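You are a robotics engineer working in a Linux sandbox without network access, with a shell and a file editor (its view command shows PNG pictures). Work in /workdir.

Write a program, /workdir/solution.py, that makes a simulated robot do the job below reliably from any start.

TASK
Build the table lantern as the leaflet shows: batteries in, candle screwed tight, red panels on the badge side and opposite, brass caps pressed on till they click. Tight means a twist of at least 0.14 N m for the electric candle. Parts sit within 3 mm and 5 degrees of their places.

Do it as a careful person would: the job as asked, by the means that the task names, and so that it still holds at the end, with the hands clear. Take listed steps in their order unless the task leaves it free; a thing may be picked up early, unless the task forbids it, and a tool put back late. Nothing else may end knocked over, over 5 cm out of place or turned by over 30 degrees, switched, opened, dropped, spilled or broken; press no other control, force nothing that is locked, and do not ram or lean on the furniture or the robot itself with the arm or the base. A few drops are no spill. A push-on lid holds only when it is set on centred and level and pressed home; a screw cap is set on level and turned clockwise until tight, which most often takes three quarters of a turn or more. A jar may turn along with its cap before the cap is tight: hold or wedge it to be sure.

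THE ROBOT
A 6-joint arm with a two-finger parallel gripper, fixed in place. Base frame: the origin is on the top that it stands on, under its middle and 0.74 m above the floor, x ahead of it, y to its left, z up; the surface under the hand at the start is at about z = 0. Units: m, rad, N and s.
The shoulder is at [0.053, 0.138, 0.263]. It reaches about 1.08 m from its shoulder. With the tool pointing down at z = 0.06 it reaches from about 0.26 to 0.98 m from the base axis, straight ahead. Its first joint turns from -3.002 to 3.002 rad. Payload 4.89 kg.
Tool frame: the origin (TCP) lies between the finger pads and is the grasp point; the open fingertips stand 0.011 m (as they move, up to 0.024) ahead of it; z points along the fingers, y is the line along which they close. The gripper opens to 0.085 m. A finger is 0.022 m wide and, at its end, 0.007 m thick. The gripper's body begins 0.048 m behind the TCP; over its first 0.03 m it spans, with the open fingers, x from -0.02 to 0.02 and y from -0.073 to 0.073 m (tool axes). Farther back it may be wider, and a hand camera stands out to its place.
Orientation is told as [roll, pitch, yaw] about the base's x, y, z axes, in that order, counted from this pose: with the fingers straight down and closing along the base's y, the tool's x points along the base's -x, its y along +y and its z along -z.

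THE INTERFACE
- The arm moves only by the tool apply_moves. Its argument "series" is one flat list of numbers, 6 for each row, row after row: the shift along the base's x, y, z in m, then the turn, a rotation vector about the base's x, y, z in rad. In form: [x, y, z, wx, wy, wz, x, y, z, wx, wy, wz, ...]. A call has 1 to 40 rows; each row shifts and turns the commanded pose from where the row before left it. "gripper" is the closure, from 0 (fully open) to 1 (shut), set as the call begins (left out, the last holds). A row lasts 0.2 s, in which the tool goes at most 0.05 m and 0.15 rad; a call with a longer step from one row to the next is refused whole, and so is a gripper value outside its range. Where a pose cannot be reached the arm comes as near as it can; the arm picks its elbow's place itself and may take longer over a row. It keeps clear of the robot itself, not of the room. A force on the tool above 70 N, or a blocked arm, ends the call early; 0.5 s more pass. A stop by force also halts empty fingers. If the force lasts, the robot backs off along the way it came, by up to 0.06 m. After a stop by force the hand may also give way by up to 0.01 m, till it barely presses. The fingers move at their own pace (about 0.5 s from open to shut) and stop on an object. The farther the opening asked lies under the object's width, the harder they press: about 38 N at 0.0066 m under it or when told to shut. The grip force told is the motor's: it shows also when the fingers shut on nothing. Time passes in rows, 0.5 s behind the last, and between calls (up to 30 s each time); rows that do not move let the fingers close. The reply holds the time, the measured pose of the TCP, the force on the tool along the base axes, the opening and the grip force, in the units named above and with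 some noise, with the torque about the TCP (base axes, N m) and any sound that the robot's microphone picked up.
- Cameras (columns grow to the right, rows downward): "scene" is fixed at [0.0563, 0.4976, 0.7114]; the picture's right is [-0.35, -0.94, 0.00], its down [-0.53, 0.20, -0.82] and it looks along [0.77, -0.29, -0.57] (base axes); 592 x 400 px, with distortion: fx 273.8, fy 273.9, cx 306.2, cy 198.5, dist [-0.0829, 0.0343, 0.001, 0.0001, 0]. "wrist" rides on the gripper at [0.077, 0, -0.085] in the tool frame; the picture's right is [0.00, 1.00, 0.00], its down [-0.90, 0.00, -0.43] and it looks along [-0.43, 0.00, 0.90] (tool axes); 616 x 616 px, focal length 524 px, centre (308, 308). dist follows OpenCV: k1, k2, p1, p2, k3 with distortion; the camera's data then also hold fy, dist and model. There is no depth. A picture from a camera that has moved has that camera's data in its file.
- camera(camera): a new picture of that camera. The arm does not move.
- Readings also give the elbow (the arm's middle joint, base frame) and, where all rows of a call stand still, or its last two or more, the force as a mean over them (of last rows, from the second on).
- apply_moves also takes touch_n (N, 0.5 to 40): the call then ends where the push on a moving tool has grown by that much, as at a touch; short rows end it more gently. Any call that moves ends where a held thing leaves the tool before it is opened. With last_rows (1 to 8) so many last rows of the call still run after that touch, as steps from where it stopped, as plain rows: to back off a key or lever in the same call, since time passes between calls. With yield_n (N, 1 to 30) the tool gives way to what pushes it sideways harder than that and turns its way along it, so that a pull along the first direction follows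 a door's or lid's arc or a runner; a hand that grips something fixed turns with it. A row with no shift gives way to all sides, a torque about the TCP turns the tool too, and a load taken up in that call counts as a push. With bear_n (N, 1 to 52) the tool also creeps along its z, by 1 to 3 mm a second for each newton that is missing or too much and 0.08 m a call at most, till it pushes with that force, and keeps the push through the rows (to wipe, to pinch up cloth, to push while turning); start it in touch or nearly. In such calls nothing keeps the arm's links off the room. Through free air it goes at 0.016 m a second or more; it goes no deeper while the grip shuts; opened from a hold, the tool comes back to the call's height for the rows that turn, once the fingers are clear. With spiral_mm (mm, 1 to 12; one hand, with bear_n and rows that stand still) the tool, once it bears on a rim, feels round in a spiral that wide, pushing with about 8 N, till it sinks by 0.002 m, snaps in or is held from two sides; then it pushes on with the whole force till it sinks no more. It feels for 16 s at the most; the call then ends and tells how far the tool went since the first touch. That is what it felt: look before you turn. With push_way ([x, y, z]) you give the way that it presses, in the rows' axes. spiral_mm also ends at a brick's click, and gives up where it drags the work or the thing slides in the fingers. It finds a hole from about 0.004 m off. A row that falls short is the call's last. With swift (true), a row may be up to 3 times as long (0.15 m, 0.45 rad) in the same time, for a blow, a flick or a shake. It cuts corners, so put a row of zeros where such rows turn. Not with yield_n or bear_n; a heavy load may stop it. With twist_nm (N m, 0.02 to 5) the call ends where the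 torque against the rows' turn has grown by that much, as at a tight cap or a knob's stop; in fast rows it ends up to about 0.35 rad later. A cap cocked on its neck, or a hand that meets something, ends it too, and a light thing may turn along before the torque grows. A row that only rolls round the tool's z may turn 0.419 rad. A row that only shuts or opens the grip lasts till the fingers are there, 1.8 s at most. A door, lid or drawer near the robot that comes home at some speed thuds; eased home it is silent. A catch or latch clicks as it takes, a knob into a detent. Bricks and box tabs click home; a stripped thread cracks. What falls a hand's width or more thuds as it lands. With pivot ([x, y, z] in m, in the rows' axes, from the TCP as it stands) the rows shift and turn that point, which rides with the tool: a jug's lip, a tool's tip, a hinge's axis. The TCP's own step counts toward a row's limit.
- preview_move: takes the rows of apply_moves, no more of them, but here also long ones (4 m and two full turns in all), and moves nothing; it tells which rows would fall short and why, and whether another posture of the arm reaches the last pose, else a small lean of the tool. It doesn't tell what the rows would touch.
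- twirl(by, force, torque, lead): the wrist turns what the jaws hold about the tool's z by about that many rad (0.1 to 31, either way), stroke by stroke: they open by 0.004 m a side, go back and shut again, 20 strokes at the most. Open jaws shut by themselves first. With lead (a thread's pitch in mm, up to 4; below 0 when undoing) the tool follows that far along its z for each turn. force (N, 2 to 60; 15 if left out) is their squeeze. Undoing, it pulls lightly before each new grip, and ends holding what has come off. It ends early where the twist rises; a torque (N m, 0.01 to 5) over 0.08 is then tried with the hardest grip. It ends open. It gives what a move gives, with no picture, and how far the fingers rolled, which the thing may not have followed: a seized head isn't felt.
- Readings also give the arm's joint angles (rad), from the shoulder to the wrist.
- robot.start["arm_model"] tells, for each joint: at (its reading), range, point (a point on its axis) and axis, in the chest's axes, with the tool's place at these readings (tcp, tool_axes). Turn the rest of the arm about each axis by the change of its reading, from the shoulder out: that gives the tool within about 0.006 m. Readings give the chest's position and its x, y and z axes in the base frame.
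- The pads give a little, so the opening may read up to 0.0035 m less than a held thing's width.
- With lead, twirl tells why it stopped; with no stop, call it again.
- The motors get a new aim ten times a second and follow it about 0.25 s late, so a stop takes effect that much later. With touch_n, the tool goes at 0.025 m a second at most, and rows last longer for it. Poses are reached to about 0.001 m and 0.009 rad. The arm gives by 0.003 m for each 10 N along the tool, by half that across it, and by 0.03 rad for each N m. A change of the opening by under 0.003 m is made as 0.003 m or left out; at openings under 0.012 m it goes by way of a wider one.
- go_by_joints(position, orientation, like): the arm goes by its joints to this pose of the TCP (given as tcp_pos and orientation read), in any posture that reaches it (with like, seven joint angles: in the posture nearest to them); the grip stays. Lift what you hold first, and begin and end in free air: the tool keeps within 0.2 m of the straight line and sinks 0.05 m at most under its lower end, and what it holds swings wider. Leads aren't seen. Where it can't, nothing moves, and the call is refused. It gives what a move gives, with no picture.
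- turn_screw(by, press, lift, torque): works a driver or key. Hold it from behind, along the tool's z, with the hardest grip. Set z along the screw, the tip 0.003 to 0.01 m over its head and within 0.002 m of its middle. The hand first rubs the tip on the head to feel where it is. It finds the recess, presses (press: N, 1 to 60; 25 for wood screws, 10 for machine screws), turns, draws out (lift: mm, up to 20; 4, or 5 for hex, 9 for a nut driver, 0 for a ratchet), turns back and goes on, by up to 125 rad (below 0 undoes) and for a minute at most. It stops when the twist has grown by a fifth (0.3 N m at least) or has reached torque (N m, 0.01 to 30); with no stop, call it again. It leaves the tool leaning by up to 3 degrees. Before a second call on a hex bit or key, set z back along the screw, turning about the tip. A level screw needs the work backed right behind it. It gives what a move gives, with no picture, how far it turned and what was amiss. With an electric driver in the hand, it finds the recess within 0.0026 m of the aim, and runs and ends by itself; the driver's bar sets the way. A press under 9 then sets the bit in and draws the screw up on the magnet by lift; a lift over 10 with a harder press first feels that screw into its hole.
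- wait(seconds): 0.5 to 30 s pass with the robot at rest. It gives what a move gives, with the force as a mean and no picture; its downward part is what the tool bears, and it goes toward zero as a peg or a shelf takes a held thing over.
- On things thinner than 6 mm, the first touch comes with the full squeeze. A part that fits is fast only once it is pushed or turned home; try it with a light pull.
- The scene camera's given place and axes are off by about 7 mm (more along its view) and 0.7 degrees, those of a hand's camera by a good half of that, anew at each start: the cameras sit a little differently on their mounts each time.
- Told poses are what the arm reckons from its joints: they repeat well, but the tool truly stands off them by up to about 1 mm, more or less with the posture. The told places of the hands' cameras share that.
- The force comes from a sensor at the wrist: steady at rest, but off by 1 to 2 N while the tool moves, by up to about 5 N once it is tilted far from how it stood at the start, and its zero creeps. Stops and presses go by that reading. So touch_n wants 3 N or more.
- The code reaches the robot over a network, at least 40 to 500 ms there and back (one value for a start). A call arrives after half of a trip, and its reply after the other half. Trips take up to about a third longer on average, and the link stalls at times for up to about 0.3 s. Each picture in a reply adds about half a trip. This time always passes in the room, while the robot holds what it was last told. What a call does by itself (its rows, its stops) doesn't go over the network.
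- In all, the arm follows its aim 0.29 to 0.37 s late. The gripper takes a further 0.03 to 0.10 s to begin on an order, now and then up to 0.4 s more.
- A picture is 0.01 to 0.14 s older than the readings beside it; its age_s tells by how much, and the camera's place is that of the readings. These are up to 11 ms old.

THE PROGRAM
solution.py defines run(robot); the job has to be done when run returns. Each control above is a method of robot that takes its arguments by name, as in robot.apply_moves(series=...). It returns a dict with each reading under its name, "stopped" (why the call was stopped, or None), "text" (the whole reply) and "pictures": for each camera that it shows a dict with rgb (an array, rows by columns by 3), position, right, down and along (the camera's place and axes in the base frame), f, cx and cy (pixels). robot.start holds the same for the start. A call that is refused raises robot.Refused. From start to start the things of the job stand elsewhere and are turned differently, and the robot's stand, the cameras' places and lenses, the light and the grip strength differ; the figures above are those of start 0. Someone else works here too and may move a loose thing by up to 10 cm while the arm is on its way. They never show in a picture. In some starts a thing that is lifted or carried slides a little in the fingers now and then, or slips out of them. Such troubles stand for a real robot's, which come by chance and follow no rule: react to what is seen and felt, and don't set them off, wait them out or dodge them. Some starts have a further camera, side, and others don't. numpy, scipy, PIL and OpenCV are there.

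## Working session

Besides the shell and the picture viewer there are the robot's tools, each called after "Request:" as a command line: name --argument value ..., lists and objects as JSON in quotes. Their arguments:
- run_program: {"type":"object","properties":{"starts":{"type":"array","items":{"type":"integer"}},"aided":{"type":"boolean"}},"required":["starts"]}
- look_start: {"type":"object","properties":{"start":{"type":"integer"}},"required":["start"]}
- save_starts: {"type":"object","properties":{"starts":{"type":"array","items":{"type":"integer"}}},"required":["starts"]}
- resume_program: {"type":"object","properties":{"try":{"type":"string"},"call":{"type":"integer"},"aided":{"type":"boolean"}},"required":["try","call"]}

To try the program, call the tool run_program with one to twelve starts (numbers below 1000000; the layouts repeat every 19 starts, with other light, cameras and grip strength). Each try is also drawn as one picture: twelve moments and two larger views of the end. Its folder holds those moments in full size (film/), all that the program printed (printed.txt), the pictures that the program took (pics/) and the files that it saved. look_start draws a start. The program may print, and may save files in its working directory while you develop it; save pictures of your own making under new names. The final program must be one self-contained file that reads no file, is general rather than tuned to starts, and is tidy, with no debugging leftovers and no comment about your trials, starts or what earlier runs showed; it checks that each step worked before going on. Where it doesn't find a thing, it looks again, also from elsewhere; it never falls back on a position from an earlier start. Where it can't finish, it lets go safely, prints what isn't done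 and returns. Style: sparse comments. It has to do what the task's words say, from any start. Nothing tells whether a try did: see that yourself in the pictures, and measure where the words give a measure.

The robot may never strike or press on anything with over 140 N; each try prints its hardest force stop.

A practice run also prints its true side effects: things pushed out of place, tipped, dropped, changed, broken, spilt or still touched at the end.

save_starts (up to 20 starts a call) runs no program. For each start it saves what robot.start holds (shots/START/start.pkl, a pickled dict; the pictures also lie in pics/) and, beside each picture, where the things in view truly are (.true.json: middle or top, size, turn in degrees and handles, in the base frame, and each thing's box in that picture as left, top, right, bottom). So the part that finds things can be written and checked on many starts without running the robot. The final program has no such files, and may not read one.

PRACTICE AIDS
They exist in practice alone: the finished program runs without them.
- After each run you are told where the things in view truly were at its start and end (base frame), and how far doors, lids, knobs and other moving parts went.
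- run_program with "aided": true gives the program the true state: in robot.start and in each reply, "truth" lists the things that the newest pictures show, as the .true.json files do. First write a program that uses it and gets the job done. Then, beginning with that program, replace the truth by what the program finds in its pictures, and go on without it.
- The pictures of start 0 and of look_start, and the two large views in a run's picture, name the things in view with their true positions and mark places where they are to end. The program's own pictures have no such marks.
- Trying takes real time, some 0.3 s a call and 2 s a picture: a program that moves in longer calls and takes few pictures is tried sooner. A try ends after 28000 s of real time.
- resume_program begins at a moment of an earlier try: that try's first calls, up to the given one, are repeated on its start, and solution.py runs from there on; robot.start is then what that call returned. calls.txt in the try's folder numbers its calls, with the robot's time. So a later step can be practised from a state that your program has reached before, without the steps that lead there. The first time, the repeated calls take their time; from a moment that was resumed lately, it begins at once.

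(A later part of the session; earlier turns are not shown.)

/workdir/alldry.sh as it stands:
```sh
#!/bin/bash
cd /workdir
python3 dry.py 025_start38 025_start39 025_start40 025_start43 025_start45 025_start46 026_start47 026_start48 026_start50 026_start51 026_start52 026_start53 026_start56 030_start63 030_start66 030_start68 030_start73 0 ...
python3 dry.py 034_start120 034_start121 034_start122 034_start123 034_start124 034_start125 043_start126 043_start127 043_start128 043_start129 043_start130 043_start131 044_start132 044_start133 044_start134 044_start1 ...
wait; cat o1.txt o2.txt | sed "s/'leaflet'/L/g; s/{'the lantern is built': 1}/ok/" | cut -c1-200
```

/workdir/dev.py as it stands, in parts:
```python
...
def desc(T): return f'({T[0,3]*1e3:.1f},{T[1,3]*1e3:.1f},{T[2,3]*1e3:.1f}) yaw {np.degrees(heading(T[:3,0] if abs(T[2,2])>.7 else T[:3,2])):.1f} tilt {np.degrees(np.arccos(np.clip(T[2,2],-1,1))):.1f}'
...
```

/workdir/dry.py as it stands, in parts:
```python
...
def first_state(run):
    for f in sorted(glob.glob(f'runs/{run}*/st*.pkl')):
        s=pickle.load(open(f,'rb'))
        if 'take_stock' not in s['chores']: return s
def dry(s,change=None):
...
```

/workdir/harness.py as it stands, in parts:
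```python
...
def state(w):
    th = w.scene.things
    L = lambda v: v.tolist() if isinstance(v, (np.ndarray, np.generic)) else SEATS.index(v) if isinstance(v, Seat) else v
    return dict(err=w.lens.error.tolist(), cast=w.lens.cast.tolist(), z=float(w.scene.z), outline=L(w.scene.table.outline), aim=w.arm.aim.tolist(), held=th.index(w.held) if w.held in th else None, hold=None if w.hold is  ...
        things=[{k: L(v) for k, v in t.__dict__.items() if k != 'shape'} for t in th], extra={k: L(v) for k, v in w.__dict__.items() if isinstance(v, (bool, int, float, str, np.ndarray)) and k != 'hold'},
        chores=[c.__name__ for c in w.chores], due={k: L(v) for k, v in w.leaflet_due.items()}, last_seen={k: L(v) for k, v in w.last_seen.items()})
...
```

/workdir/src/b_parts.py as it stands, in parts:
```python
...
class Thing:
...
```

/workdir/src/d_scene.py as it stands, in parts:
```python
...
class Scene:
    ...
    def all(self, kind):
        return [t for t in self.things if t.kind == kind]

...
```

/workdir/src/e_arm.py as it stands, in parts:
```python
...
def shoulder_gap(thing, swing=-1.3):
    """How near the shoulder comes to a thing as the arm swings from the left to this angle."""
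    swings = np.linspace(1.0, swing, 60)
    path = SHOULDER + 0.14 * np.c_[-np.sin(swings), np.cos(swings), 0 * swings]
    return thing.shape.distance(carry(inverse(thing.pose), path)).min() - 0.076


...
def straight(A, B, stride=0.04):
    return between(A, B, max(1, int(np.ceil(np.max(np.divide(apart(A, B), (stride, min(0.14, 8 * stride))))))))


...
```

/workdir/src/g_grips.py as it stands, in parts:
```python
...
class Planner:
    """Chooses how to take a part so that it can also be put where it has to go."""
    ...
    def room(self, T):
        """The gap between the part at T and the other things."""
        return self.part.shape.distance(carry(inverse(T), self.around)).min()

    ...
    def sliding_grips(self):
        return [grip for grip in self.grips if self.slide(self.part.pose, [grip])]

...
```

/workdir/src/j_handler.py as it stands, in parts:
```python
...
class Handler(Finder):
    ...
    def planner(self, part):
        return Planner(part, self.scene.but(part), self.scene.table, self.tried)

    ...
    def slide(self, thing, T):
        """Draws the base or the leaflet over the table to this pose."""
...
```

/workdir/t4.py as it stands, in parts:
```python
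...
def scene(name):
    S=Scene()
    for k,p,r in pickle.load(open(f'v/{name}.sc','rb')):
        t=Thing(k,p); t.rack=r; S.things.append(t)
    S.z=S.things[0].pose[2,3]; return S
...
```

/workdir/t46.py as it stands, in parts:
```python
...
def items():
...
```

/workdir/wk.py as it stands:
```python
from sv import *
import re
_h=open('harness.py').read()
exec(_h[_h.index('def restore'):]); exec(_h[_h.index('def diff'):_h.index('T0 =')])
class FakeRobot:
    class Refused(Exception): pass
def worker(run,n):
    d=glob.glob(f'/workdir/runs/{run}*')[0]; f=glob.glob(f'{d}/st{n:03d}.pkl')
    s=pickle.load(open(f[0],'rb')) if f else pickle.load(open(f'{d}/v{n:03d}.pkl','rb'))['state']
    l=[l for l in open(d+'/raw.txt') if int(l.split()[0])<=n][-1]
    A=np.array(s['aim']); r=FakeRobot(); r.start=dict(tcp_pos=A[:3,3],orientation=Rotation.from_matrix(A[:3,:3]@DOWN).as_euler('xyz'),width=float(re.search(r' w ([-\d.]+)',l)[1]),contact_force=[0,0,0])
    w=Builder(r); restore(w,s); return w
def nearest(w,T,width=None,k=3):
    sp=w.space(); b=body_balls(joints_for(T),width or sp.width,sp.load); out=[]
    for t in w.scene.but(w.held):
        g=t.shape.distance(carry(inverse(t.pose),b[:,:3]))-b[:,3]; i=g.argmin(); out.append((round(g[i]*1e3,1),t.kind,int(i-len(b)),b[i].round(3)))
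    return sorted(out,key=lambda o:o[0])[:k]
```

```bash
cd /workdir && for i in $(seq 56); do pgrep -f dry.py >/dev/null || break; sleep 10; done; cat alldry.out
```

```text
025_start38 7s down 1 slide [L] q [-0.6 -0.2] {'File "/workdir/src/d_scene.py", line 399, in inside     return np.all(np.abs(view.project(point) - view.middle) < view.size / 2 + radius * view.focal / 
025_start39 4s down 1 slide [] q [-1.   0.4] {'File "/workdir/src/d_scene.py", line 399, in inside     return np.all(np.abs(view.project(point) - view.middle) < view.size / 2 + radius * view.focal / d
025_start40 5s down 1 slide [] q [-0.9  0.4] {'File "/workdir/src/d_scene.py", line 399, in inside     return np.all(np.abs(view.project(point) - view.middle) < view.size / 2 + radius * view.focal / d
025_start43 1s down 0 slide [] q [-1.   0.5] {'File "/workdir/src/d_scene.py", line 399, in inside     return np.all(np.abs(view.project(point) - view.middle) < view.size / 2 + radius * view.focal / d
025_start45 5s down 1 slide [] q [-0.9 -0.3] {'File "/workdir/src/d_scene.py", line 399, in inside     return np.all(np.abs(view.project(point) - view.middle) < view.size / 2 + radius * view.focal / d
025_start46 9s down 2 slide [] q [-0.9 -0. ] {'File "/workdir/src/d_scene.py", line 399, in inside     return np.all(np.abs(view.project(point) - view.middle) < view.size / 2 + radius * view.focal / d
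026_start47 14s down 3 slide [L, L] q [-1.6 -0.4] {'File "/workdir/src/d_scene.py", line 399, in inside     return np.all(np.abs(view.project(point) - view.middle) < view.size / 2 + radius * view.foca
026_start48 4s down 1 slide [] q [-1.1  0. ] {'File "/workdir/src/d_scene.py", line 399, in inside     return np.all(np.abs(view.project(point) - view.middle) < view.size / 2 + radius * view.focal / d
026_start50 3s down 0 slide ['base'] q [-1.   0.1] {'File "/workdir/src/d_scene.py", line 399, in inside     return np.all(np.abs(view.project(point) - view.middle) < view.size / 2 + radius * view.foc
026_start51 1s down 0 slide [] q [-0.8  0.1] {'File "/workdir/src/d_scene.py", line 399, in inside     return np.all(np.abs(view.project(point) - view.middle) < view.size / 2 + radius * view.focal / d
026_start52 5s down 2 slide [] q [-0.8  0.2] {'File "/workdir/src/d_scene.py", line 399, in inside     return np.all(np.abs(view.project(point) - view.middle) < view.size / 2 + radius * view.focal / d
026_start53 2s down 0 slide [] q [-1.   0.1] {'File "/workdir/src/d_scene.py", line 399, in inside     return np.all(np.abs(view.project(point) - view.middle) < view.size / 2 + radius * view.focal / d
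026_start56 14s down 2 slide [L] q [-1.6 -0.4] {'File "/workdir/src/d_scene.py", line 399, in inside     return np.all(np.abs(view.project(point) - view.middle) < view.size / 2 + radius * view.focal /
030_start63 9s down 1 slide [] q [-0.9 -0.3] {'File "/workdir/src/d_scene.py", line 399, in inside     return np.all(np.abs(view.project(point) - view.middle) < view.size / 2 + radius * view.focal / d
030_start66 3s down 1 slide [] q [-1.2 -0.1] {'File "/workdir/src/d_scene.py", line 399, in inside     return np.all(np.abs(view.project(point) - view.middle) < view.size / 2 + radius * view.focal / d
030_start68 2s down 0 slide [] q [-1.   0.2] {'File "/workdir/src/d_scene.py", line 399, in inside     return np.all(np.abs(view.project(point) - view.middle) < view.size / 2 + radius * view.focal / d
030_start73 4s down 1 slide [] q [-0.9 -0.2] {'File "/workdir/src/d_scene.py", line 399, in inside     return np.all(np.abs(view.project(point) - view.middle) < view.size / 2 + radius * view.focal / d
030_start74 6s down 1 slide [] q [-1.6 -0.3] {'File "/workdir/src/d_scene.py", line 399, in inside     return np.all(np.abs(view.project(point) - view.middle) < view.size / 2 + radius * view.focal / d
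Traceback (most recent call last):
  File "/workdir/dry.py", line 63, in <module>
    print(r,dry(first_state(r)),flush=True)
            ~~~^^^^^^^^^^^^^^^^
  File "/workdir/dry.py", line 49, in dry
    LOGS.clear(); w=Dry(Fake(np.array(s['aim']))); restore(w,s); t=time.time(); w.arm.robot.w=0
                                      ~^^^^^^^
TypeError: 'NoneType' object is not subscriptable
034_start120 9s down 1 slide [] q [-0.9 -0.3] {'File "/workdir/src/d_scene.py", line 399, in inside     return np.all(np.abs(view.project(point) - view.middle) < view.size / 2 + radius * view.focal / 
034_start121 2s down 0 slide [] q [-0.9  0. ] {'File "/workdir/src/d_scene.py", line 399, in inside     return np.all(np.abs(view.project(point) - view.middle) < view.size / 2 + radius * view.focal / 
034_start122 11s down 3 slide [] q [-0.9 -0.1] {'File "/workdir/src/d_scene.py", line 399, in inside     return np.all(np.abs(view.project(point) - view.middle) < view.size / 2 + radius * view.focal /
034_start123 4s down 1 slide [] q [-1.2 -0.1] {'File "/workdir/src/d_scene.py", line 399, in inside     return np.all(np.abs(view.project(point) - view.middle) < view.size / 2 + radius * view.focal / 
034_start124 4s down 1 slide [] q [-1.5  0.1] {'File "/workdir/src/d_scene.py", line 399, in inside     return np.all(np.abs(view.project(point) - view.middle) < view.size / 2 + radius * view.focal / 
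034_start125 2s down 0 slide [] q [-1.   0.2] {'File "/workdir/src/d_scene.py", line 399, in inside     return np.all(np.abs(view.project(point) - view.middle) < view.size / 2 + radius * view.focal / 
043_start126 3s down 0 slide ['base'] q [-1.  0.] {'File "/workdir/src/d_scene.py", line 399, in inside     return np.all(np.abs(view.project(point) - view.middle) < view.size / 2 + radius * view.foca
043_start127 1s down 0 slide [] q [-0.8  0.1] {'File "/workdir/src/d_scene.py", line 399, in inside     return np.all(np.abs(view.project(point) - view.middle) < view.size / 2 + radius * view.focal / 
043_start128 5s down 2 slide [] q [-0.8  0.2] {'File "/workdir/src/d_scene.py", line 399, in inside     return np.all(np.abs(view.project(point) - view.middle) < view.size / 2 + radius * view.focal / 
043_start129 2s down 0 slide [] q [-1.   0.1] {'File "/workdir/src/d_scene.py", line 399, in inside     return np.all(np.abs(view.project(point) - view.middle) < view.size / 2 + radius * view.focal / 
043_start130 4s down 1 slide [] q [-0.9 -0.2] {'File "/workdir/src/d_scene.py", line 399, in inside     return np.all(np.abs(view.project(point) - view.middle) < view.size / 2 + radius * view.focal / 
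043_start131 7s down 1 slide [] q [-1.6 -0.2] {'File "/workdir/src/d_scene.py", line 399, in inside     return np.all(np.abs(view.project(point) - view.middle) < view.size / 2 + radius * view.focal / 
044_start132 12s down 1 slide [L] q [-1.6 -0.4] {'File "/workdir/src/d_scene.py", line 399, in inside     return np.all(np.abs(view.project(point) - view.middle) < view.size / 2 + radius * view.focal 
044_start133 4s down 0 slide [] q [-0.8  0. ] {'File "/workdir/src/d_scene.py", line 399, in inside     return np.all(np.abs(view.project(point) - view.middle) < view.size / 2 + radius * view.focal / 
044_start134 4s down 1 slide [] q [-1.   0.1] {'File "/workdir/src/d_scene.py", line 399, in inside     return np.all(np.abs(view.project(point) - view.middle) < view.size / 2 + radius * view.focal / 
044_start135 5s down 1 slide [] q [-0.9  0.2] {'File "/workdir/src/d_scene.py", line 399, in inside     return np.all(np.abs(view.project(point) - view.middle) < view.size / 2 + radius * view.focal / 
044_start136 7s down 2 slide [] q [-0.7  0.1] {'File "/workdir/src/d_scene.py", line 399, in inside     return np.all(np.abs(view.project(point) - view.middle) < view.size / 2 + radius * view.focal / 
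045_start137 8s down 2 slide [] q [-1.5  0.1] {'File "/workdir/src/d_scene.py", line 399, in inside     return np.all(np.abs(view.project(point) - view.middle) < view.size / 2 + radius * view.focal / 
045_start139 9s down 1 slide [] q [-0.9 -0.3] {'File "/workdir/src/d_scene.py", line 399, in inside     return np.all(np.abs(view.project(point) - view.middle) < view.size / 2 + radius * view.focal / 
045_start142 3s down 1 slide [] q [-1.2 -0.1] {'File "/workdir/src/d_scene.py", line 399, in inside     return np.all(np.abs(view.project(point) - view.middle) < view.size / 2 + radius * view.focal / 
```

```bash
cd /workdir && cat dry.py
```

```text
"""dry.py [-v] run... : plan the whole job offline from a run's first full state"""
from wk import *
import wk,dev,traceback,warnings; warnings.simplefilter("ignore")
LOGS=[]
import os
def _log(*a):
    LOGS.append(a)
    if os.environ.get("V") and a[0][0]!=" ": print(round(time.process_time()),*a,file=sys.stderr,flush=True)
dev.log=_log
dev.diff=diff; dev.save=lambda w:0
class Fake:
    class Refused(Exception): pass
    def __init__(s,T): s.T=T; s.w=.085; s.start=s.read(); s.next=0; s.q=[]
    def read(s,stopped=None):
        return dict(tcp_pos=s.T[:3,3].copy(),orientation=Rotation.from_matrix(s.T[:3,:3]@DOWN).as_euler('xyz'),width=s.w,contact_force=[0,0,0],torque=[0,0,0],stopped=stopped,text='',grasp_force=0)
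    def apply_moves(s,series,gripper=None,**k):
        for r in np.reshape(series,(-1,6)): s.T=pose(s.T[:3,3]+r[:3],rot(r[3:])@s.T[:3,:3]); q=joints_for(s.T); s.q+=[q]*(q is not None)
        if gripper is not None: s.w=max((1-gripper)*OPEN,s.next); s.next=0
        return s.read()
class Dry(Builder):
    def snap(s):
        if s.held: s.held.pose=s.arm.tool@s.hold
        class V:
            def without_load(s): return s
        return V()
    def restock(s,k): raise SystemExit('restock '+k)
    def see_leaflet(s,*a): pass
    def confirm(s,*a): pass
    def see_hold(s,*a): pass
    def see_lantern(s,v): return s.base.pose
    def find_lantern(s): s.base_moved=False
    def close_on(s,tool,g): s.arm.robot.next=g.least; return super().close_on(tool,g)
    def lower(s,goal,*st): s.arm.line(s.over(goal,max(st[-1][0],0)))
    def push(s,t,*a): return True
    def screw(s,c):
        s.close_on,keep=(lambda *a:1/0),s.close_on
        try: super().screw(c)
        except ZeroDivisionError: pass
        finally: s.close_on=keep
    def press(s,part):
        th=s.arm.through; s.arm.through=lambda *st,**k: th((shifted(st[-1][0],.008*EZ),.04))
        try: super().press(part)
        finally: s.arm.through=th
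def first_state(run):
    for f in sorted(glob.glob(f'runs/{run}*/st*.pkl')):
        s=pickle.load(open(f,'rb'))
        if 'take_stock' not in s['chores']: return s
def dry(s,change=None):
    LOGS.clear(); w=Dry(Fake(np.array(s['aim']))); restore(w,s); t=time.time(); w.arm.robot.w=0
    if change: change(w)
    for L in w.scene.all('leaflet'):
        if shoulder_gap(L)<.011: w.nudge(L)
    import io,contextlib; o=io.StringIO()
    with contextlib.redirect_stdout(o):
        try: w.build(); w.finish()
        except SystemExit as e: print(e)
        except Exception as e: print(' '.join(traceback.format_exc().split(chr(10))[-5:])[-300:])
    q=np.array(w.arm.robot.q); c=collections.Counter(a[0] for a in LOGS)
    return f"{time.time()-t:.0f}s down {c['DOWN']} slide {[a[1] for a in LOGS if a[0]=='SLIDE']} q {q.min(0)[:2].round(1)} {dict(collections.Counter(o.getvalue().strip().split(chr(10))))}"
if __name__=='__main__':
    for r in sys.argv[1:]:
        if r=='-v': continue
        print(r,dry(first_state(r)),flush=True)
        if '-v' in sys.argv:
            for a in LOGS:
                if a[0][0]!=' ': print(*a)
```

```bash
cd /workdir && sed -i 's/^    def see_hold(s,\*a): pass/&\n    def see_candle(s,*a): return 0.01/' dry.py && timeout 570 ./alldry.sh
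```

```text
025_start38 22s down 1 slide [L, L] q [-1.2 -0.6] ok
025_start39 20s down 1 slide [L, L] q [-1.6 -0.1] ok
025_start40 21s down 1 slide [L, L] q [-1.6 -0.3] ok
025_start43 21s down 1 slide [L, L] q [-1.6 -0.3] ok
025_start45 27s down 1 slide [L, L] q [-1.7 -0.3] ok
025_start46 23s down 2 slide [L, L] q [-1.6 -0.2] ok
026_start47 52s down 3 slide [L, L, L] q [-1.6 -0.5] {'setback: no way to move the leaflet': 18, 'not done: 1 x frame not fitted, 4 x cap not fitted, leaflet not put back': 1}
026_start48 19s down 2 slide [] q [-1.2 -0.1] ok
026_start50 14s down 1 slide ['base'] q [-1.2 -0.1] ok
026_start51 13s down 0 slide [] q [-1.2 -0.4] ok
026_start52 23s down 2 slide [L, L] q [-1.6 -0.3] ok
026_start53 24s down 0 slide [L, L] q [-1.6 -0.5] ok
026_start56 53s down 4 slide [L, L, L] q [-1.6 -1. ] ok
030_start63 35s down 3 slide [L, L] q [-1.6 -0.3] ok
030_start66 29s down 2 slide [L, L] q [-1.5 -0.9] ok
030_start68 17s down 0 slide [L, L] q [-1.6 -0.4] ok
030_start73 20s down 1 slide [L, L] q [-1.6 -0.2] ok
030_start74 29s down 2 slide [L, L] q [-1.8 -0.6] ok
Traceback (most recent call last):
  File "/workdir/dry.py", line 64, in <module>
    print(r,dry(first_state(r)),flush=True)
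            ~~~^^^^^^^^^^^^^^^^
  File "/workdir/dry.py", line 50, in dry
    LOGS.clear(); w=Dry(Fake(np.array(s['aim']))); restore(w,s); t=time.time(); w.arm.robot.w=0
                                      ~^^^^^^^
TypeError: 'NoneType' object is not subscriptable
034_start120 31s down 2 slide [L, L] q [-1.6 -0.3] ok
034_start121 13s down 0 slide [L, L] q [-1.7 -0.3] {'restock cap': 1}
034_start122 26s down 3 slide [L, L] q [-1.7 -0.2] ok
034_start123 36s down 2 slide [L, L] q [-1.5 -0.1] ok
034_start124 20s down 2 slide [L, L] q [-1.8 -0.2] ok
034_start125 14s down 0 slide [L, L] q [-1.7 -0.4] ok
043_start126 13s down 0 slide ['base'] q [-1.2 -0.1] ok
043_start127 12s down 0 slide [] q [-1.3 -0.4] ok
043_start128 22s down 2 slide [L, L] q [-1.6 -0.3] ok
043_start129 20s down 0 slide [L, L] q [-1.7 -0.5] ok
043_start130 15s down 1 slide [] q [-1.1 -0.2] ok
043_start131 30s down 2 slide [L, L] q [-1.7 -0.8] ok
044_start132 45s down 3 slide [L, L, L] q [-1.7 -0.7] ok
044_start133 40s down 1 slide [L] q [-1.2 -0.6] ok
044_start134 18s down 1 slide [L, L] q [-1.7 -0.1] ok
044_start135 19s down 1 slide [L, L] q [-1.7 -0.3] ok
044_start136 21s down 2 slide [L, L] q [-1.7 -0.1] ok
045_start137 38s down 3 slide [L, L, L] q [-1.7 -0.5] ok
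045_start139 34s down 2 slide [L, L] q [-1.6 -0.3] ok
045_start142 29s down 2 slide [L, L] q [-1.4 -0.1] ok
```

```bash
cd /workdir && python3 dry.py -v 026_start47 | cut -c1-170 | head -90
```

```text
026_start47 53s down 3 slide ['leaflet', 'leaflet', 'leaflet'] q [-1.6 -0.5] {'setback: no way to move the leaflet': 18, 'not done: 1 x frame not fitted, 4 x cap not fitt
SLIDE leaflet (460.0,-162.9,20.0) yaw 96.4 tilt 0.0 (465.9,-162.2,20.0) yaw 94.1 tilt 0.0
TAKE cap (804.8,-269.9,29.0) yaw 86.9 tilt 90.0 0.3744474522305983 [-0.3919  0.9681  1.272   2.3681  1.9198  1.2109]
DOWN (359.7,-570.0,29.0) yaw 0.0 tilt 90.0
TAKE cap (610.0,-213.8,29.0) yaw -7.3 tilt 90.0 0.4620486552773552 [-0.5599  0.6837  1.7254  2.2537  1.642   2.715 ]
DOWN (359.7,-650.0,29.0) yaw 0.0 tilt 90.0
TAKE battery (822.2,-440.5,20.0) yaw 0.0 tilt 0.0 0.44287142312022715 [-0.6968  1.0065  1.1932  2.5942  1.5036 -0.1598]
PUT 1 [-0.5261  0.7412  1.5128  2.2954  1.9688  1.4641]
PRESS battery 0 -1.3877787807814457e-14
SLIDE leaflet (465.9,-162.2,20.0) yaw 94.1 tilt 0.0 (488.0,-190.7,20.0) yaw 114.8 tilt 0.0
TAKE battery (815.4,-439.8,27.1) yaw -6.6 tilt 90.0 0.7303275937800325 [-0.7106  1.1324  0.955   2.3632  1.3886  2.5719]
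DOWN (717.4,148.2,27.1) yaw 60.0 tilt 90.0
TAKE battery (717.4,148.2,27.1) yaw 60.0 tilt 90.0 0.2349378301877029 [0.2233 1.0306 1.0466 1.6659 1.9785 2.4039]
PUT 0 [-0.9425  0.8952  1.2992  1.5402  0.7489  0.7626]
PRESS battery 0 -3.885780586188048e-13
TAKE candle (701.9,-91.4,44.0) yaw -98.9 tilt 90.0 0.10000000000000002 [-0.6127  0.766   1.6304  2.12    1.0648 -2.1003]
PUT 2 [-0.9352  0.8887  1.3085  1.5494  0.7445  0.7711]
TAKE post (539.8,-147.4,25.0) yaw 90.6 tilt 0.1 0.002248599942464652 [-0.5667  0.2086  2.0753  2.2825  1.5727 -2.1477]
PUT 5 [-0.715   0.7423  1.2071  1.9495  1.5708 -1.858 ]
TAKE post (539.6,-92.2,25.0) yaw -178.9 tilt 0.2 0.0030745437035482083 [-0.4673  0.1805  2.1106  2.2881  1.5716  1.0839]
PUT 6 [-0.5635  0.7328  1.2241  1.957   1.5708  1.4351]
TAKE post (539.5,-36.9,24.8) yaw 90.5 tilt 0.1 0.0011934513594759443 [-0.3596  0.1635  2.1329  2.2949  1.5703 -1.9395]
PUT 4 [-0.7666  0.4923  1.6326  2.1249  1.5708 -0.3388]
TAKE post (539.8,18.2,25.1) yaw 1.0 tilt 0.1 0.000497571827556644 [-0.2457  0.1601  2.1369  2.2972  1.5699 -1.8348]
PUT 3 [-0.5884  0.4826  1.6481  2.1307  1.5708 -0.1606]
TAKE panel (579.9,-663.8,24.0) yaw 179.9 tilt 0.8 1.7729031690127348 [-1.1444  0.9089  1.0663  2.0464  1.3831  2.0078]
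PUT 9 [-0.7289  0.7623  1.2185  1.9208  1.3799  1.264 ]
TAKE panel (579.8,-606.8,24.0) yaw 179.9 tilt 2.9 0.05031641959920022 [-1.0422  0.9177  1.035   1.9094  1.5453  2.101 ]
PUT 8 [-0.7387  0.6461  1.4605  2.1066  1.5708 -0.3109]
TAKE panel (580.2,-553.3,23.9) yaw 180.0 tilt 2.2 0.0375194330697098 [-1.0032  0.8147  1.2348  2.0182  1.5502  2.1388]
PUT 7 [-0.6787  0.5205  1.6758  2.1963  1.5708  1.3199]
TAKE panel (580.3,-498.2,24.0) yaw 179.9 tilt 3.2 0.0552785919447322 [-0.9348  0.6951  1.4817  2.2214  1.6035  2.2072]
PUT 10 [-0.5749  0.6371  1.4763  2.1134  1.5708 -0.1471]
TAKE strip (745.2,-552.7,24.0) yaw 179.9 tilt 0.5 1.148534334915972 [-0.9227  1.0364  1.1093  2.403   1.261   2.2596]
PUT 13 [-0.5071  0.7397  1.2112  1.9844  1.9695 -1.6568]
TAKE strip (744.9,-497.9,24.1) yaw 179.8 tilt 1.1 0.01943917639337216 [-0.7828  1.0773  0.9097  2.0007  1.5845  2.3618]
PUT 12 [-0.7387  0.5929  1.4131  2.006   1.5708 -0.3109]
SLIDE leaflet (488.0,-190.7,20.0) yaw 114.8 tilt 0.0 (451.7,-207.5,20.0) yaw 128.5 tilt 0.0
TAKE strip (744.2,-663.9,24.3) yaw -180.0 tilt 10.9 0.8644829414072492 [-0.9204  1.2378  0.6615  2.1704  1.5247  2.2082]
PUT 14 [-0.5648  0.6881  1.1979  1.6878  1.5979 -0.1343]
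TAKE strip (745.2,-608.0,24.0) yaw 179.9 tilt 1.4 0.35615615144185775 [-0.9121  1.1963  0.7141  2.0527  1.4277  2.2384]
PUT 11 [-0.7551  0.4664  1.6132  2.0145  1.3815  1.2373]
SETBACK no way to move the leaflet
SETBACK no way to move the leaflet
SETBACK no way to move the leaflet
SETBACK no way to move the leaflet
SETBACK no way to move the leaflet
SETBACK no way to move the leaflet
SETBACK no way to move the leaflet
SETBACK no way to move the leaflet
SETBACK no way to move the leaflet
SETBACK no way to move the leaflet
SETBACK no way to move the leaflet
SETBACK no way to move the leaflet
SETBACK no way to move the leaflet
SETBACK no way to move the leaflet
SETBACK no way to move the leaflet
SETBACK no way to move the leaflet
SETBACK no way to move the leaflet
SETBACK no way to move the leaflet
```

```bash
cd /workdir && cat src/g_grips.py
```

```text
# ---------------------------------------------------------------- choosing grips

ROUND, PLATES = ("battery", "candle", "cap"), ("panel", "strip")
WIDTHS = {"battery": 14, "candle": 48, "cap": 18, "post": 18, "panel": 5, "strip": 5, "frame": 14, "base": 39, "leaflet": 3}
STANDOFF, RETREAT = 0.065, 0.05


class Grip:
    """The tool's pose in a part's frame, with the fingertips so many mm past a point of the part.

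    With a skew the fingers meet a plate at that angle, and it settles between them as it is lifted.
    """

    def __init__(self, point, frame, tilt, width, depth, cost, skew=0.0):
        self.least, self.width, self.cost = width * MM, (width + 2 * depth * abs(np.tan(skew))) * MM, cost
        self.skew = skew  # DEV
        self.tool, self.settled = (
            pose(np.array(point) * MM, rot(frame) @ rot(EX * a) @ rot(EY * tilt) @ DOWN) @ pose((depth * MM - fingertip(w)) * EZ)
            for a, w in ((skew, self.width), (0, self.least)))


def both_ways(*values):
    return [s * v for v in values for s in (1, -1)]


def low_depth(tilt, radius):
    """How far slanted fingertips can go past the axis of a lying part before they meet the table."""
    return (radius - 1.3 - 11 * abs(np.cos(tilt))) / abs(np.sin(tilt))


def grips(thing):
    kind, width, none = thing.kind, WIDTHS[thing.kind], np.zeros(3)
    tilts, slants = [0] + both_ways(0.2, 0.4, 0.6, 0.85), both_ways(0.8, 1.0, 1.2, 1.4, PI / 2, 1.9, 2.3)
    quarters = np.arange(4)[:, None] * PI / 2 * EZ
    if kind == "battery" and thing.upright:
        found = [Grip(41 * EZ, none, t, width, 12 - 8 * abs(t), abs(t)) for t in tilts]
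    elif kind == "battery":
        found = [Grip(40 * EZ, none, t, width, low_depth(t, 7), abs(t - 0.9) / 2) for t in slants[2:]]
    elif kind == "candle" and thing.upright:
        found = [Grip(52 * EZ, none, t, width, 16, abs(t)) for t in tilts]
    elif kind == "candle":
        found = [Grip(44 * EZ, none, t, width, depth, abs(t - 0.7) / 3 + (14 - depth) / 20)
                 for t in both_ways(0.6) + slants for depth in (14, 4)]
    elif kind == "cap" and thing.upright:
        found = [Grip((2 + 11 * abs(np.sin(t))) * EZ, none, t, width, 0, abs(t)) for t in tilts]
    elif kind == "cap":
        found = [Grip(np.interp(abs(t), (0.8, 1.0, 1.6, 1.9), (6.5, 9, 11.5, 6)) * EZ, none, t, width, low_depth(t, 9),
                      abs(abs(t) - 1.15) + 0.6 * (t < 0)) for t in slants]
        found += [Grip(11 * abs(t) * EZ, none, t, width, low_depth(t, 9), abs(t) - 0.3 * np.sign(t)) for t in both_ways(1.2, PI / 2)]
    elif kind == "post":
        found = [Grip(150 * EZ, q, t, width, 19, abs(t)) for q in quarters for t in tilts if thing.upright]
    elif kind == "base":
        found = [Grip(45 * EZ, k * PI / 4 * EZ, t, width, 7 - 10 * abs(t), abs(t)) for k in range(8) for t in tilts[:5]]
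    elif kind == "leaflet":
        found = [Grip((aside, 149, 264), rotvec(rot(-EX * PI / 6) @ rot(q)), t, width, 22, 3 * t * t + abs(aside) / 100)
                 for q in quarters[::2] for t in tilts for aside in [0] + both_ways(60, 120)]
    else:
        height, *depths = {"panel": (102, 21, 10), "strip": (30, 13, 8), "frame": (45, 18, 14)}[kind]
        found = [Grip((aside, 0, height), q, t, width, depth, abs(t) + abs(aside) / 40 + shallow / 4)
                 for q in quarters[::2] for t in tilts for aside in (0, -18, 18) for shallow, depth in enumerate(depths)]
    if kind in PLATES and thing.astray:
        size = np.ptp(thing.shape.bounds, axis=0) / MM
        found += edge_grips(size / 2 * EZ, np.eye(3), *size)
    return sorted(found, key=lambda grip: grip.cost)


def edge_grips(centre, axes, length, thickness, height):
    """Grips on the faces of a plate that lies in the x-z plane of these axes, from any of its edges."""
    found = []
    for k, half in itertools.product(range(4), (0, PI)):
        frame = axes @ rot(EY * k * PI / 2) @ rot(EZ * half)
        along, out = (height, length) if k % 2 else (length, height)
        for aside in [0] + both_ways(20, 38) if along > 100 else [0]:
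            edge, cost = centre + frame @ (aside, 0, out / 2), 1 + abs(aside) / 200
            found += [Grip(edge - 9 * frame[:, 2], rotvec(frame), t, thickness, 7, cost + abs(t) / 4)
                      for t in [0] + both_ways(0.4, 0.8, 1.05)]
            found += [Grip(edge - depth / np.cos(skew) * frame[:, 2], rotvec(frame), 0, thickness, depth,
                           cost + 2 * abs(skew) + 2 / depth, skew) for skew in both_ways(0.25, 0.5, 0.7) for depth in (7, 4)]
    return found


def rough_grips(thing):
    """Grips that won't do for seating a part but are good enough to put it down elsewhere."""
    kind, slants, found = thing.kind, both_ways(0.8, 1.0, 1.2, PI / 2, 1.9, 2.1, 2.3), []
    if kind == "cap" and not thing.upright:
        found = [Grip(9 * EZ, EX * yaw, t, 8.9 + 12.2 * abs(np.sin(yaw)) + 8.9 * np.cos(yaw), low_depth(t, 9), 2 + abs(np.cos(t)))
                 for yaw in [PI / 2] + both_ways(1.15, 0.75, 0.35) for t in slants]
    elif kind == "battery" and not thing.upright:
        found = [Grip((0, aside, 25), EX * PI / 2, t, 50, low_depth(t, 7), 2 + abs(np.cos(t)) + abs(aside) / 20)
                 for aside in (0, -7, 7) for t in slants]
    elif kind == "candle" and not thing.upright:
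        found = [Grip(35 * EZ, EX * PI / 2, t, 70, -7.5, 2 + abs(np.cos(t))) for t in slants]
    elif kind == "post" and thing.astray:
        for z, roll, t in itertools.product((36, 60, 85, 110, 135, 158), np.arange(16) * PI / 8, slants):
            width = 18 * (abs(np.cos(roll)) + abs(np.sin(roll)))
            found.append(Grip(z * EZ, roll * EZ, t, width, low_depth(t, 9), width / 9 + abs(z - 105) / 100))
    elif kind == "strip" and thing.astray:
        for aside, roll, t in itertools.product([0] + both_ways(20, 42), [0] + both_ways(0.25, 0.5), slants):
            width, rise = 37 * np.cos(roll) + 5 * abs(np.sin(roll)), 18.5 * abs(np.sin(roll))
            found += [Grip((aside, 0, 18.5), EX * (a + roll), t + PI / 2, width, low_depth(t, max(rise + 1, 2.6)),
                           1.5 + abs(aside) / 100 + abs(np.cos(t)) + 3 * abs(roll)) for a in both_ways(PI / 2)]
    elif kind == "frame" and thing.astray:
        found = edge_grips(6 * EZ, rot(EX * PI / 2), 146, 12, 146)
        found += [Grip((aside, 60 * a, 6), q * EZ, t + PI / 2, 26, low_depth(t, 6), 1 + abs(np.cos(t)) / 2)
                  for aside in (0, -25, 25) for a in (-1, 1) for q in (0, PI) for t in slants]
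    return sorted(found, key=lambda grip: grip.cost)


def likes(kind, T):
    """The poses in which a part looks and fits as in this one."""
    if kind in ROUND and abs(T[2, 2]) < 0.5:
        across = unit(np.cross(T[:3, 2], EZ))
        T = pose(T[:3, 3], np.c_[np.cross(across, T[:3, 2]), across, T[:3, 2]])
        return [T @ turned(EZ, half + roll) for half in (0, PI) for roll in ((0, -0.3, 0.3) if kind == "candle" else (0,))]
    count = 24 if kind in ROUND else 1 if kind == "post" else 2
    return [T @ turned(EZ, 2 * PI * k / count) for k in range(count)]


def backed(T, distance):
    return shifted(T, -distance * T[:3, 2])


def awkwardness(space, T, *others):
    """Grows as the room between T and the other poses gets tight or the arm nears the ends of its reach."""
    gap = space.gap(T)
    for other in others:
        gap = min(gap, space.gap(T, other)) if gap > 0.0008 else gap
    if gap <= 0.0008:
        return np.inf
    q = joints_for(T)
    return 100 * max(0.006 - gap, 0) + np.maximum(0.25 - np.minimum(q - JOINT_LOW, JOINT_HIGH - q), 0).sum()


class Move:
    """A way to take a part: the grip, the part's pose as gripped, the opening to come with and any place to put it down."""

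    def __init__(self, cost, grip, start, opening):
        self.cost, self.grip, self.start, self.opening = cost, grip, start, opening
        self.tool, self.end = start @ grip.tool, None


class Stroke:
    """A way to move a part with the fingertips: touch it along a direction, bear on it and follow these poses."""

    def __init__(self, opening, direction, poses):
        self.opening, self.direction, self.poses, self.tool = opening, direction, poses, poses[0]
        self.approach = [shifted(self.tool, up * EZ - 0.02 * direction) for up in (0.04, 0)]


class Planner:
    """Chooses how to take a part so that it can also be put where it has to go."""

    def __init__(self, part, others, table, tried=()):
        self.part, self.others, self.table, self.floor, self.tried = part, others, table, table.z, tried
        self.grips, self.rough = grips(part), rough_grips(part)
        self.taking_here = functools.cache(functools.partial(self.taking, part.pose))

    def around(self):
        return np.concatenate([carry(t.pose, t.shape.cloud) for t in self.others])

    def room(self, T):
        """The gap between the part at T and the other things."""
        return self.part.shape.distance(carry(inverse(T), self.around)).min()

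    def wariness(self, tool):
        """A cost on tool poses that were tried in vain more than once."""
        return max(sum(near(tool, T, 0.01, 0.3) for T in self.tried) - 1, 0)

    def taking(self, T, grip):
        """The move that takes the part at T with this grip, or None."""
        kind, best = self.part.kind, Move(np.inf, grip, T, OPEN)
        if kind not in ROUND and (T @ grip.tool)[2, 2] > min((T @ grip.settled)[2, 2] + 1e-6, -0.2):
            return None
        for spare in (0.016, 0.009):
            space = Space(self.others + [Thing(kind, T)], self.floor, grip.width + spare)
            for P in likes(kind, T) if kind in ROUND else [T]:
                tool = P @ grip.tool
                cost = grip.cost + awkwardness(space, tool, backed(tool, STANDOFF)) + abs(tool[2, 1]) + self.wariness(tool)
                if cost < best.cost and joints_for(shifted(tool, 0.032 * Thing(kind, P).way_up)) is not None:
                    best = Move(cost, grip, P, space.width)
                if best.cost < grip.cost + 0.06:
                    return best
        return best if best.cost < np.inf else None

    def can_take(self, more_grips=()):
        return any(self.taking_here(grip) for grip in [*self.grips, *more_grips])

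    def putting(self, goals, rise, grip_tool, width, slack=0.0):
        """The cost of lowering the part by so much onto the best goal, that goal's index and the part's pose."""
        space, best = Space(self.others, self.floor, width + 0.008, slack=slack), (np.inf, None, None)
        for k, goal in enumerate(goals):
            short_of_click = 0.003 * EZ * (self.part.kind == "cap" and goal[2, 2] > 0.9)
            for P in likes(self.part.kind, goal):
                tool = shifted(P, short_of_click) @ grip_tool
                cost = awkwardness(space, tool, shifted(tool, rise * EZ), backed(tool, RETREAT)) + self.wariness(tool)
                if cost < best[0]:
                    best = (cost, k, P)
                if cost < 0.01:
                    return best
        return best

    def move(self, T, goals, rise, known=None, more_grips=()):
        """The best move from T to any of the goals, or None."""
        best, least, known = None, np.inf, {} if known is None else known
        taking = self.taking_here if T is self.part.pose else functools.partial(self.taking, T)
        for grip in [*self.grips, *more_grips]:
            move = taking(grip) if grip.cost + known.get(grip, 0) < least else None
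            if move and move.cost < least:
                if grip not in known:
                    known[grip] = self.putting(goals, rise, grip.settled, grip.width)[0]
                if move.cost + known[grip] < least:
                    least = move.cost + known[grip]
                    best = Move(least, grip, move.start, move.opening)
        return best

    def clearance(self, points):
        return np.min([t.shape.distance(carry(inverse(t.pose), points)) for t in self.others], axis=0)

    def roominess(self, spots):
        low, high = (self.clearance(spots + height * EZ) for height in (0.01, 0.2))
        return 2 * np.minimum(low, 0.07) + np.minimum(high, 0.18) - 0.3 * np.abs(np.hypot(*spots[:, :2].T) - 0.68)

    def free_spots(self):
        """Roomy spots on the table, the best first."""
        spots, chosen = self.table.spots(0.08), []
        spots = spots[self.clearance(spots + 0.01 * EZ) > self.part.shape.radius + 0.012]
        for spot in spots[np.argsort(-self.roominess(spots))]:
            if all(np.linalg.norm(spot - other) > 0.09 for other in chosen):
                chosen.append(spot)
        return chosen[:5]

    def walls(self, kinds=RACKS):
        """Frames at the foot of the racks' sides, with y pointing outward, the nearest first."""
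        found = []
        for rack, k in itertools.product((t for t in self.others if t.kind in kinds), range(4)):
            along, out = np.roll(rack.shape.bounds[1][:2], k)
            found += [rack.pose @ turned(EZ, k * PI / 2) @ pose((aside, out, 0)) for aside in {0, *both_ways(max(along - 0.03, 0))}]
        return sorted(found, key=lambda wall: np.linalg.norm(carry(wall, 0.06 * EY) - self.part.centre))

    def stands(self, rest):
        """For each free place, the part's poses if it rested there in this way. Panels need a rack's slot."""
        part = self.part
        centred = shifted(rest, -carry(rest, np.mean(part.shape.bounds, axis=0)) * (1, 1, 0))
        loose = Planner(part, [t for t in self.others if t.kind not in RACKS], self.table)
        slots = [t.pose for rack in self.others if rack.kind in RACKS for t in rack_load(rack.kind, rack.pose) if t.kind in PLATES]
        return ([[T] for T in slots if part.kind in PLATES and loose.room(T) > 0.015]
                + [[level(*spot, yaw) @ centred for yaw in np.arange(12) * PI / 6] for spot in self.free_spots() if part.kind != "panel"])

    def resting_places(self):
        return [T for rest in RESTS[self.part.kind] for poses in self.stands(rest) for T in poses]

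    def move_aside(self, T):
        """The best move to this place, or None, also if the part was put there twice in vain."""
        if sum(near(T, P, 0.005, 4) for P in self.tried) > 1:
            return None
        move = self.move(self.part.pose, [T], 0.03, more_grips=self.rough)
        if move:
            move.end = T
        return move

    def detour(self, goals, rise, coming=()):
        """A move to a place from which the part can go to a goal once the coming things stand, or None.

        A fallen flat-sided part may have to be turned upright in several stages.
        """
        part = self.part
        if not (part.kind in ROUND or part.astray) or not self.can_take(self.rough):
            return None
        rests = RESTS[part.kind]
        if part.kind in ROUND:
            rests = [min(rests, key=lambda T: abs(T[2, 2] - part.pose[2, 2]))]
        for stage, (_, alike) in enumerate(itertools.groupby(rests, lambda T: round(T[2, 2]))):
            resting, alike, known, places = copy.copy(part), list(alike), {}, []
            resting.pose = alike[0]
            later = Planner(resting, [*self.others, *coming], self.table)
            for poses in [poses for rest in alike for poses in later.stands(rest)]:
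                onward = [later.move(T, goals, rise, known, later.rough if stage else ()) for T in poses]
                for second in sorted(filter(None, onward), key=lambda move: move.cost):
                    first = self.move_aside(second.start)
                    if first:
                        return first
                    places.append(second.start)
            goals, rise = (goals if stage else []) + places[:24], 0.03
        return None

    def shelving(self, goals, rise):
        """A move that leaves a plate flat on the post rack with its top edge jutting out, or None.

        A panel, held by its faces, is leant on the rack and tips onto it.
        """
        part, known, size = self.part, {}, np.ptp(self.part.shape.bounds, axis=0)
        if part.kind not in PLATES or not part.astray or not self.can_take(self.rough):
            return None
        for k, wall in itertools.product((2, 1, 3), self.walls(["post rack"])):
            centred = turned(EY, k * PI / 2) @ pose(-size / 2 * EZ)
            flat = wall @ pose((0, -0.006, 0.0285), rot(EX * PI / 2)) @ centred
            leaning = wall @ pose((0, 0.01, 0.001), rot(EX * 0.25)) @ pose(size[0 if k % 2 else 2] / 2 * EZ) @ centred
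            end = flat if part.kind == "strip" else leaning
            move = min(self.room(flat), self.room(end)) > -0.001 and self.move_aside(end)
            if move and self.move(flat, goals, rise, known):
                return move
        return None

    def as_it_lies(self, spots):
        """The part's poses on these spots if it were laid down without being righted."""
        part = self.part
        lying = shifted(part.pose, -np.r_[part.centre[:2], carry(part.pose, part.shape.cloud)[:, 2].min()])
        return [level(*spot, yaw) @ lying for spot in spots for yaw in np.arange(12) * PI / 6]

    def removal(self):
        """A move that lays a fallen part in a roomier place, or None."""
        if not self.part.astray or not self.can_take(self.rough):
            return None
        here = self.roominess(np.r_[self.part.centre[:2], self.floor][None])
        spots = [spot for spot in self.free_spots() if self.roominess(spot[None]) > here + 0.02]
        return next(filter(None, map(self.move_aside, self.as_it_lies(spots))), None)

    def handier(self, goals, rise):
        return self.detour(goals, rise) or self.shelving(goals, rise) or self.removal()

    def first_move(self, goals, rise):
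        return self.move(self.part.pose, goals, rise) or self.handier(goals, rise)

    def best_stroke(self, strokes):
        space = Space(self.others, self.floor, strokes[0].opening)
        free = (s for s in sorted(strokes, key=lambda s: self.wariness(s.tool))
                if space.gap(s.tool) > 0.003 and space.gap(s.poses[-1]) > 0.003)
        return next((s for s in free if space.gap(*s.approach, *s.poses, shifted(s.poses[-1], 0.04 * EZ)) > 0.003), None)

    def rake(self, spot, turn=0.0, wanted=lambda spot, turn: True):
        """The stroke that drags the part by its top to this spot and turns it by so much, if it is wanted there."""
        part = self.part
        start = level(*part.centre, heading(part.pose[:3, 0]))
        end = level(*spot[:2], part.centre[2], heading(part.pose[:3, 0]) + turn)
        need = min(self.room(part.pose) - 0.002, 0.003)
        if any(self.room(T @ inverse(start) @ part.pose) < need for T in straight(start, end, 0.012)) or not wanted(spot, turn):
            return None
        all_round = np.arange(12) * PI / 6
        spread = {"panel": all_round, "strip": both_ways(PI / 2)}.get(part.kind, ())
        for opening, yaws in ((0.05, spread), (0.0, all_round if abs(turn) < 0.25 else ())):
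            hands = [pose(np.ptp(part.shape.bounds, axis=0).min() / 2 * EZ, rot(EZ * yaw) @ rot(EY * tilt) @ DOWN)
                     @ pose((-0.011 * np.sign(tilt), 0, -fingertip(opening))) for tilt in [0] + both_ways(0.3, 0.6) for yaw in yaws]
            stroke = hands and self.best_stroke([Stroke(opening, -EZ, [start @ hand, end @ hand]) for hand in hands])
            if stroke:
                return stroke
        return None

    def swing_up(self, wall, length):
        """The stroke that pushes a flat panel against a wall and swings it up until it leans there, or None."""
        tips = [carry(wall, rot(EX * a) @ (0, length, 0.0014) + (0.005 * np.sin(a) + 0.011) * EY)
                for a in np.linspace(0, PI / 2 + 0.1, 15)]
        hands = [pose(fingertip(0) * EZ, wall[:3, :3] @ rot(EZ * yaw) @ DOWN) for yaw in both_ways(PI / 2)]
        return self.best_stroke([Stroke(0.0, -wall[:3, 1], [shifted(hand, tip) for tip in tips]) for hand in hands])

    def walling(self):
        """The stroke that brings a flat panel to the foot of a wall, or stands it up once it is there, or None."""
        part = self.part
        for wall in self.walls():
            turn, spot = heading(wall[:3, 0]) - heading(part.pose[:3, 0]), carry(wall, 0.062 * EY)
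            swing = self.swing_up(wall, (0.112 if abs(wrap(turn, PI)) < PI / 4 else 0.107) - 0.004)
            there = np.linalg.norm(spot - part.centre) < 0.011 and abs(wrap(turn, PI / 2)) < 0.25
            stroke = swing and (swing if there else self.rake(spot, wrap(turn, PI / 2)))
            if stroke and self.table.inset(spot) > 0.04:
                return stroke
        return None

    def handy(self, spot, turn):
        """Whether a strip could be taken if it lay flat on this spot, turned by so much."""
        axes = rot(EZ * (heading(self.part.pose[:3, 0]) + turn))
        tools = [backed(pose(spot + 0.007 * EZ, axes @ rot(EZ * half) @ rot(EY * tilt) @ DOWN), fingertip(0.04))
                 for tilt in [0] + both_ways(0.37) for half in (0, PI)]
        return any(Space(self.others, self.floor, 0.053).gap(T, backed(T, STANDOFF)) > 0.006 for T in tools)

    def stroke(self):
        """A stroke that brings a fallen part nearer to being taken, or None."""
        part = self.part
        flat = abs(part.pose[2, 1]) > 0.99 and part.centre[2] < self.floor + 0.008
        here = np.r_[part.centre[:2], self.floor]
        spots = np.r_[[here], self.table.spots(min(self.table.inset(here), 0.08))]
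        merit = self.roominess(spots) - 0.2 * np.linalg.norm(spots - here, axis=1)
        strokes = (self.rake(spots[k]) for k in np.argsort(-merit) if merit[k] > merit[0] + 0.01)
        if part.kind == "panel" and flat:
            strokes = itertools.chain([self.walling()], strokes)
        elif part.kind == "strip" and not (flat and self.handy(here, 0)):
            ends = itertools.product(spots[np.argsort(-merit)[:300]], [0] + both_ways(0.4, 0.8, 1.2) * bool(flat))
            strokes = itertools.chain((self.rake(*end, self.handy) for end in ends), strokes)
        return next(filter(None, strokes), None)

    def slide(self, T, only=None, margin=0.005):
        """The best move that slides the part over the table to this pose, or None."""
        best, least, way = None, np.inf, [self.part.pose] + straight(self.part.pose, T, 0.008)[::-1]
        for grip in only or self.grips:
            space, ends = Space(self.others, self.floor, grip.width + 0.024), (self.part.pose @ grip.tool, T @ grip.tool)
            stations = [backed(ends[0], STANDOFF), *ends, backed(ends[1], STANDOFF)]
            if grip.cost < least and space.gap(*stations) > 0.004:
                cost = grip.cost + self.wariness(ends[0]) + 3 * max(-0.3 - joints_for(stations[0])[1], 0)
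                if cost < least and all(self.gap_to_part(P, grip, space.width) > margin for P in way):
                    best, least = Move(cost, grip, self.part.pose, space.width), cost
        return best

    def sliding_grips(self):
        return [grip for grip in self.grips if self.slide(self.part.pose, [grip])]

    def slides(self, steps, suits):
        """The suitable poses, the nearest first, that the part can slide to by these shifts and turns in its own frame."""
        part = self.part
        inset, need = min(self.table.inset(part.centre) - 0.01, 0.09), min(self.room(part.pose) - 0.001, 0.008)
        for x, y, yaw in sorted(steps, key=lambda s: np.linalg.norm(np.multiply(s, (1, 1, 0.5 * part.shape.radius)))):
            T = part.pose @ level(x, y, 0, yaw)
            if (self.table.inset(Thing(part.kind, T).centre) > inset and self.room(T) > need and suits(T)
                    and all(self.room(S) > need for S in straight(part.pose, T, 0.012))):
                yield T

    def gap_to_part(self, T, grip, opening):
        """How near all but the fingers come to the part at T, in this grip and as the arm swings round to it."""
        part, tool = Thing(self.part.kind, T), T @ grip.tool
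        postures = joints_for(tool), joints_for(backed(tool, STANDOFF))
        bodies = [None if q is None else body_balls(q, opening, NO_LOAD) for q in postures]
        if any(body is None for body in bodies):
            return -1.0
        balls = np.concatenate(bodies)
        balls = balls[np.linalg.norm(balls[:, :3] - tool[:3, 3], axis=1) > 0.05]
        gaps = part.shape.distance(carry(inverse(T), balls[:, :3])) - balls[:, 3]
        return min(gaps.min(), shoulder_gap(part, min(q[0] for q in postures)))

    def leaflet_aside(self, leaflet, solve):
        """The nearest place at which the leaflet is easy to take again and solve(planner) finds a way, or None."""
        part, rest = self.part, [t for t in self.others if t is not leaflet]
        without, mover = Planner(part, rest, self.table), Planner(leaflet, rest + [part], self.table)
        mover.grips = mover.sliding_grips()
        moves = [solve(without)]
        if not moves[0]:
            return None
        moves += itertools.islice(filter(None, map(without.taking_here, without.grips + without.rough)), 12)
        bodies = np.array([body_balls(joints_for(move.tool), moves[0].opening, NO_LOAD) for move in moves])

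        def makes_way(T):
            gaps = leaflet.shape.distance(carry(inverse(T), bodies[..., :3].reshape(-1, 3))) - bodies[..., 3].ravel()
            return gaps.reshape(len(moves), -1).min(1).max() > 0.015

        steps = itertools.product(np.arange(-15, 16) * 0.03, np.arange(-12, 7) * 0.02, np.arange(-4, 5) * 0.12)
        for T in itertools.islice(mover.slides(steps, makes_way), 60):
            moved = Thing("leaflet", T)
            if (mover.slide(T) and len(Planner(moved, rest, self.table).sliding_grips()) > 7
                    and solve(Planner(part, rest + [moved], self.table))):
                return T
        return None
```

```bash
cd /workdir && cat > t83.py <<'EOF'
from dry import *
class Stop(BaseException): pass
keep=[]
def change(w):
    rl=w.return_leaflet
    def f(stage):
        keep.append(w); raise Stop
    w.return_leaflet=f
try: dry(first_state('026_start47'),change)
except Stop: pass
w=keep[0]
pickle.dump(state(w),open('t83.pkl','wb'))
L=w.scene.all('leaflet')[0]; P=w.planner(L)
print({k:desc(v) for k,v in w.leaflet_due.items()})
print('grips here',len(P.sliding_grips()))
for T in straight(L.pose,w.leaflet_due['frame'],.012):
    Q=Planner(Thing('leaflet',T),P.others,P.table)
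    print(desc(T),bool(P.slide(T)),bool(P.slide(T,margin=-.003)),len(Q.sliding_grips()),round(P.room(T),3),round(shoulder_gap(Q.part),3))
EOF
python3 t83.py; grep -n "def straight" -A10 src/*.py; grep -n "def shoulder_gap" -A14 src/*.py
```

```text
src/e_arm.py:119:def straight(A, B, stride=0.04):
src/e_arm.py-120-    return between(A, B, max(1, int(np.ceil(np.max(np.divide(apart(A, B), (stride, min(0.14, 8 * stride))))))))
src/e_arm.py-121-
src/e_arm.py-122-
src/e_arm.py-123-class Space:
src/e_arm.py-124-    """Tells where the arm may go among some things, with a given opening and load."""
src/e_arm.py-125-
src/e_arm.py-126-    def __init__(self, things, floor, width=OPEN, load=NO_LOAD, slack=0.0):
src/e_arm.py-127-        self.things = [(t.shape, inverse(t.pose), t.centre) for t in things]
src/e_arm.py-128-        self.floor, self.width, self.load, self.slack = floor, width, load, slack
src/e_arm.py-129-
src/e_arm.py:101:def shoulder_gap(thing, swing=-1.3):
src/e_arm.py-102-    """How near the shoulder comes to a thing as the arm swings from the left to this angle."""
src/e_arm.py-103-    swings = np.linspace(1.0, swing, 60)
src/e_arm.py-104-    path = SHOULDER + 0.14 * np.c_[-np.sin(swings), np.cos(swings), 0 * swings]
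src/e_arm.py-105-    return thing.shape.distance(carry(inverse(thing.pose), path)).min() - 0.076
src/e_arm.py-106-
src/e_arm.py-107-
src/e_arm.py-108-def joint_line(a, b):
src/e_arm.py-109-    """Tool poses, a row apart, that take the joints straight from a to b."""
src/e_arm.py-110-    steps = max(1, int(np.ceil(np.abs(b - a).max() / 0.14)))
src/e_arm.py-111-    while True:
src/e_arm.py-112-        poses = [tool_at(a + (b - a) * t) for t in np.linspace(0, 1, steps + 1)]
src/e_arm.py-113-        most = np.max([np.divide(apart(*pair), (0.046, 0.14)) for pair in zip(poses, poses[1:])])
src/e_arm.py-114-        if most <= 1:
src/e_arm.py-115-            return poses[1:]Traceback (most recent call last):
  File "/workdir/t83.py", line 12, in <module>
    pickle.dump(state(w),open('t83.pkl','wb'))
                ^^^^^
NameError: name 'state' is not defined
```

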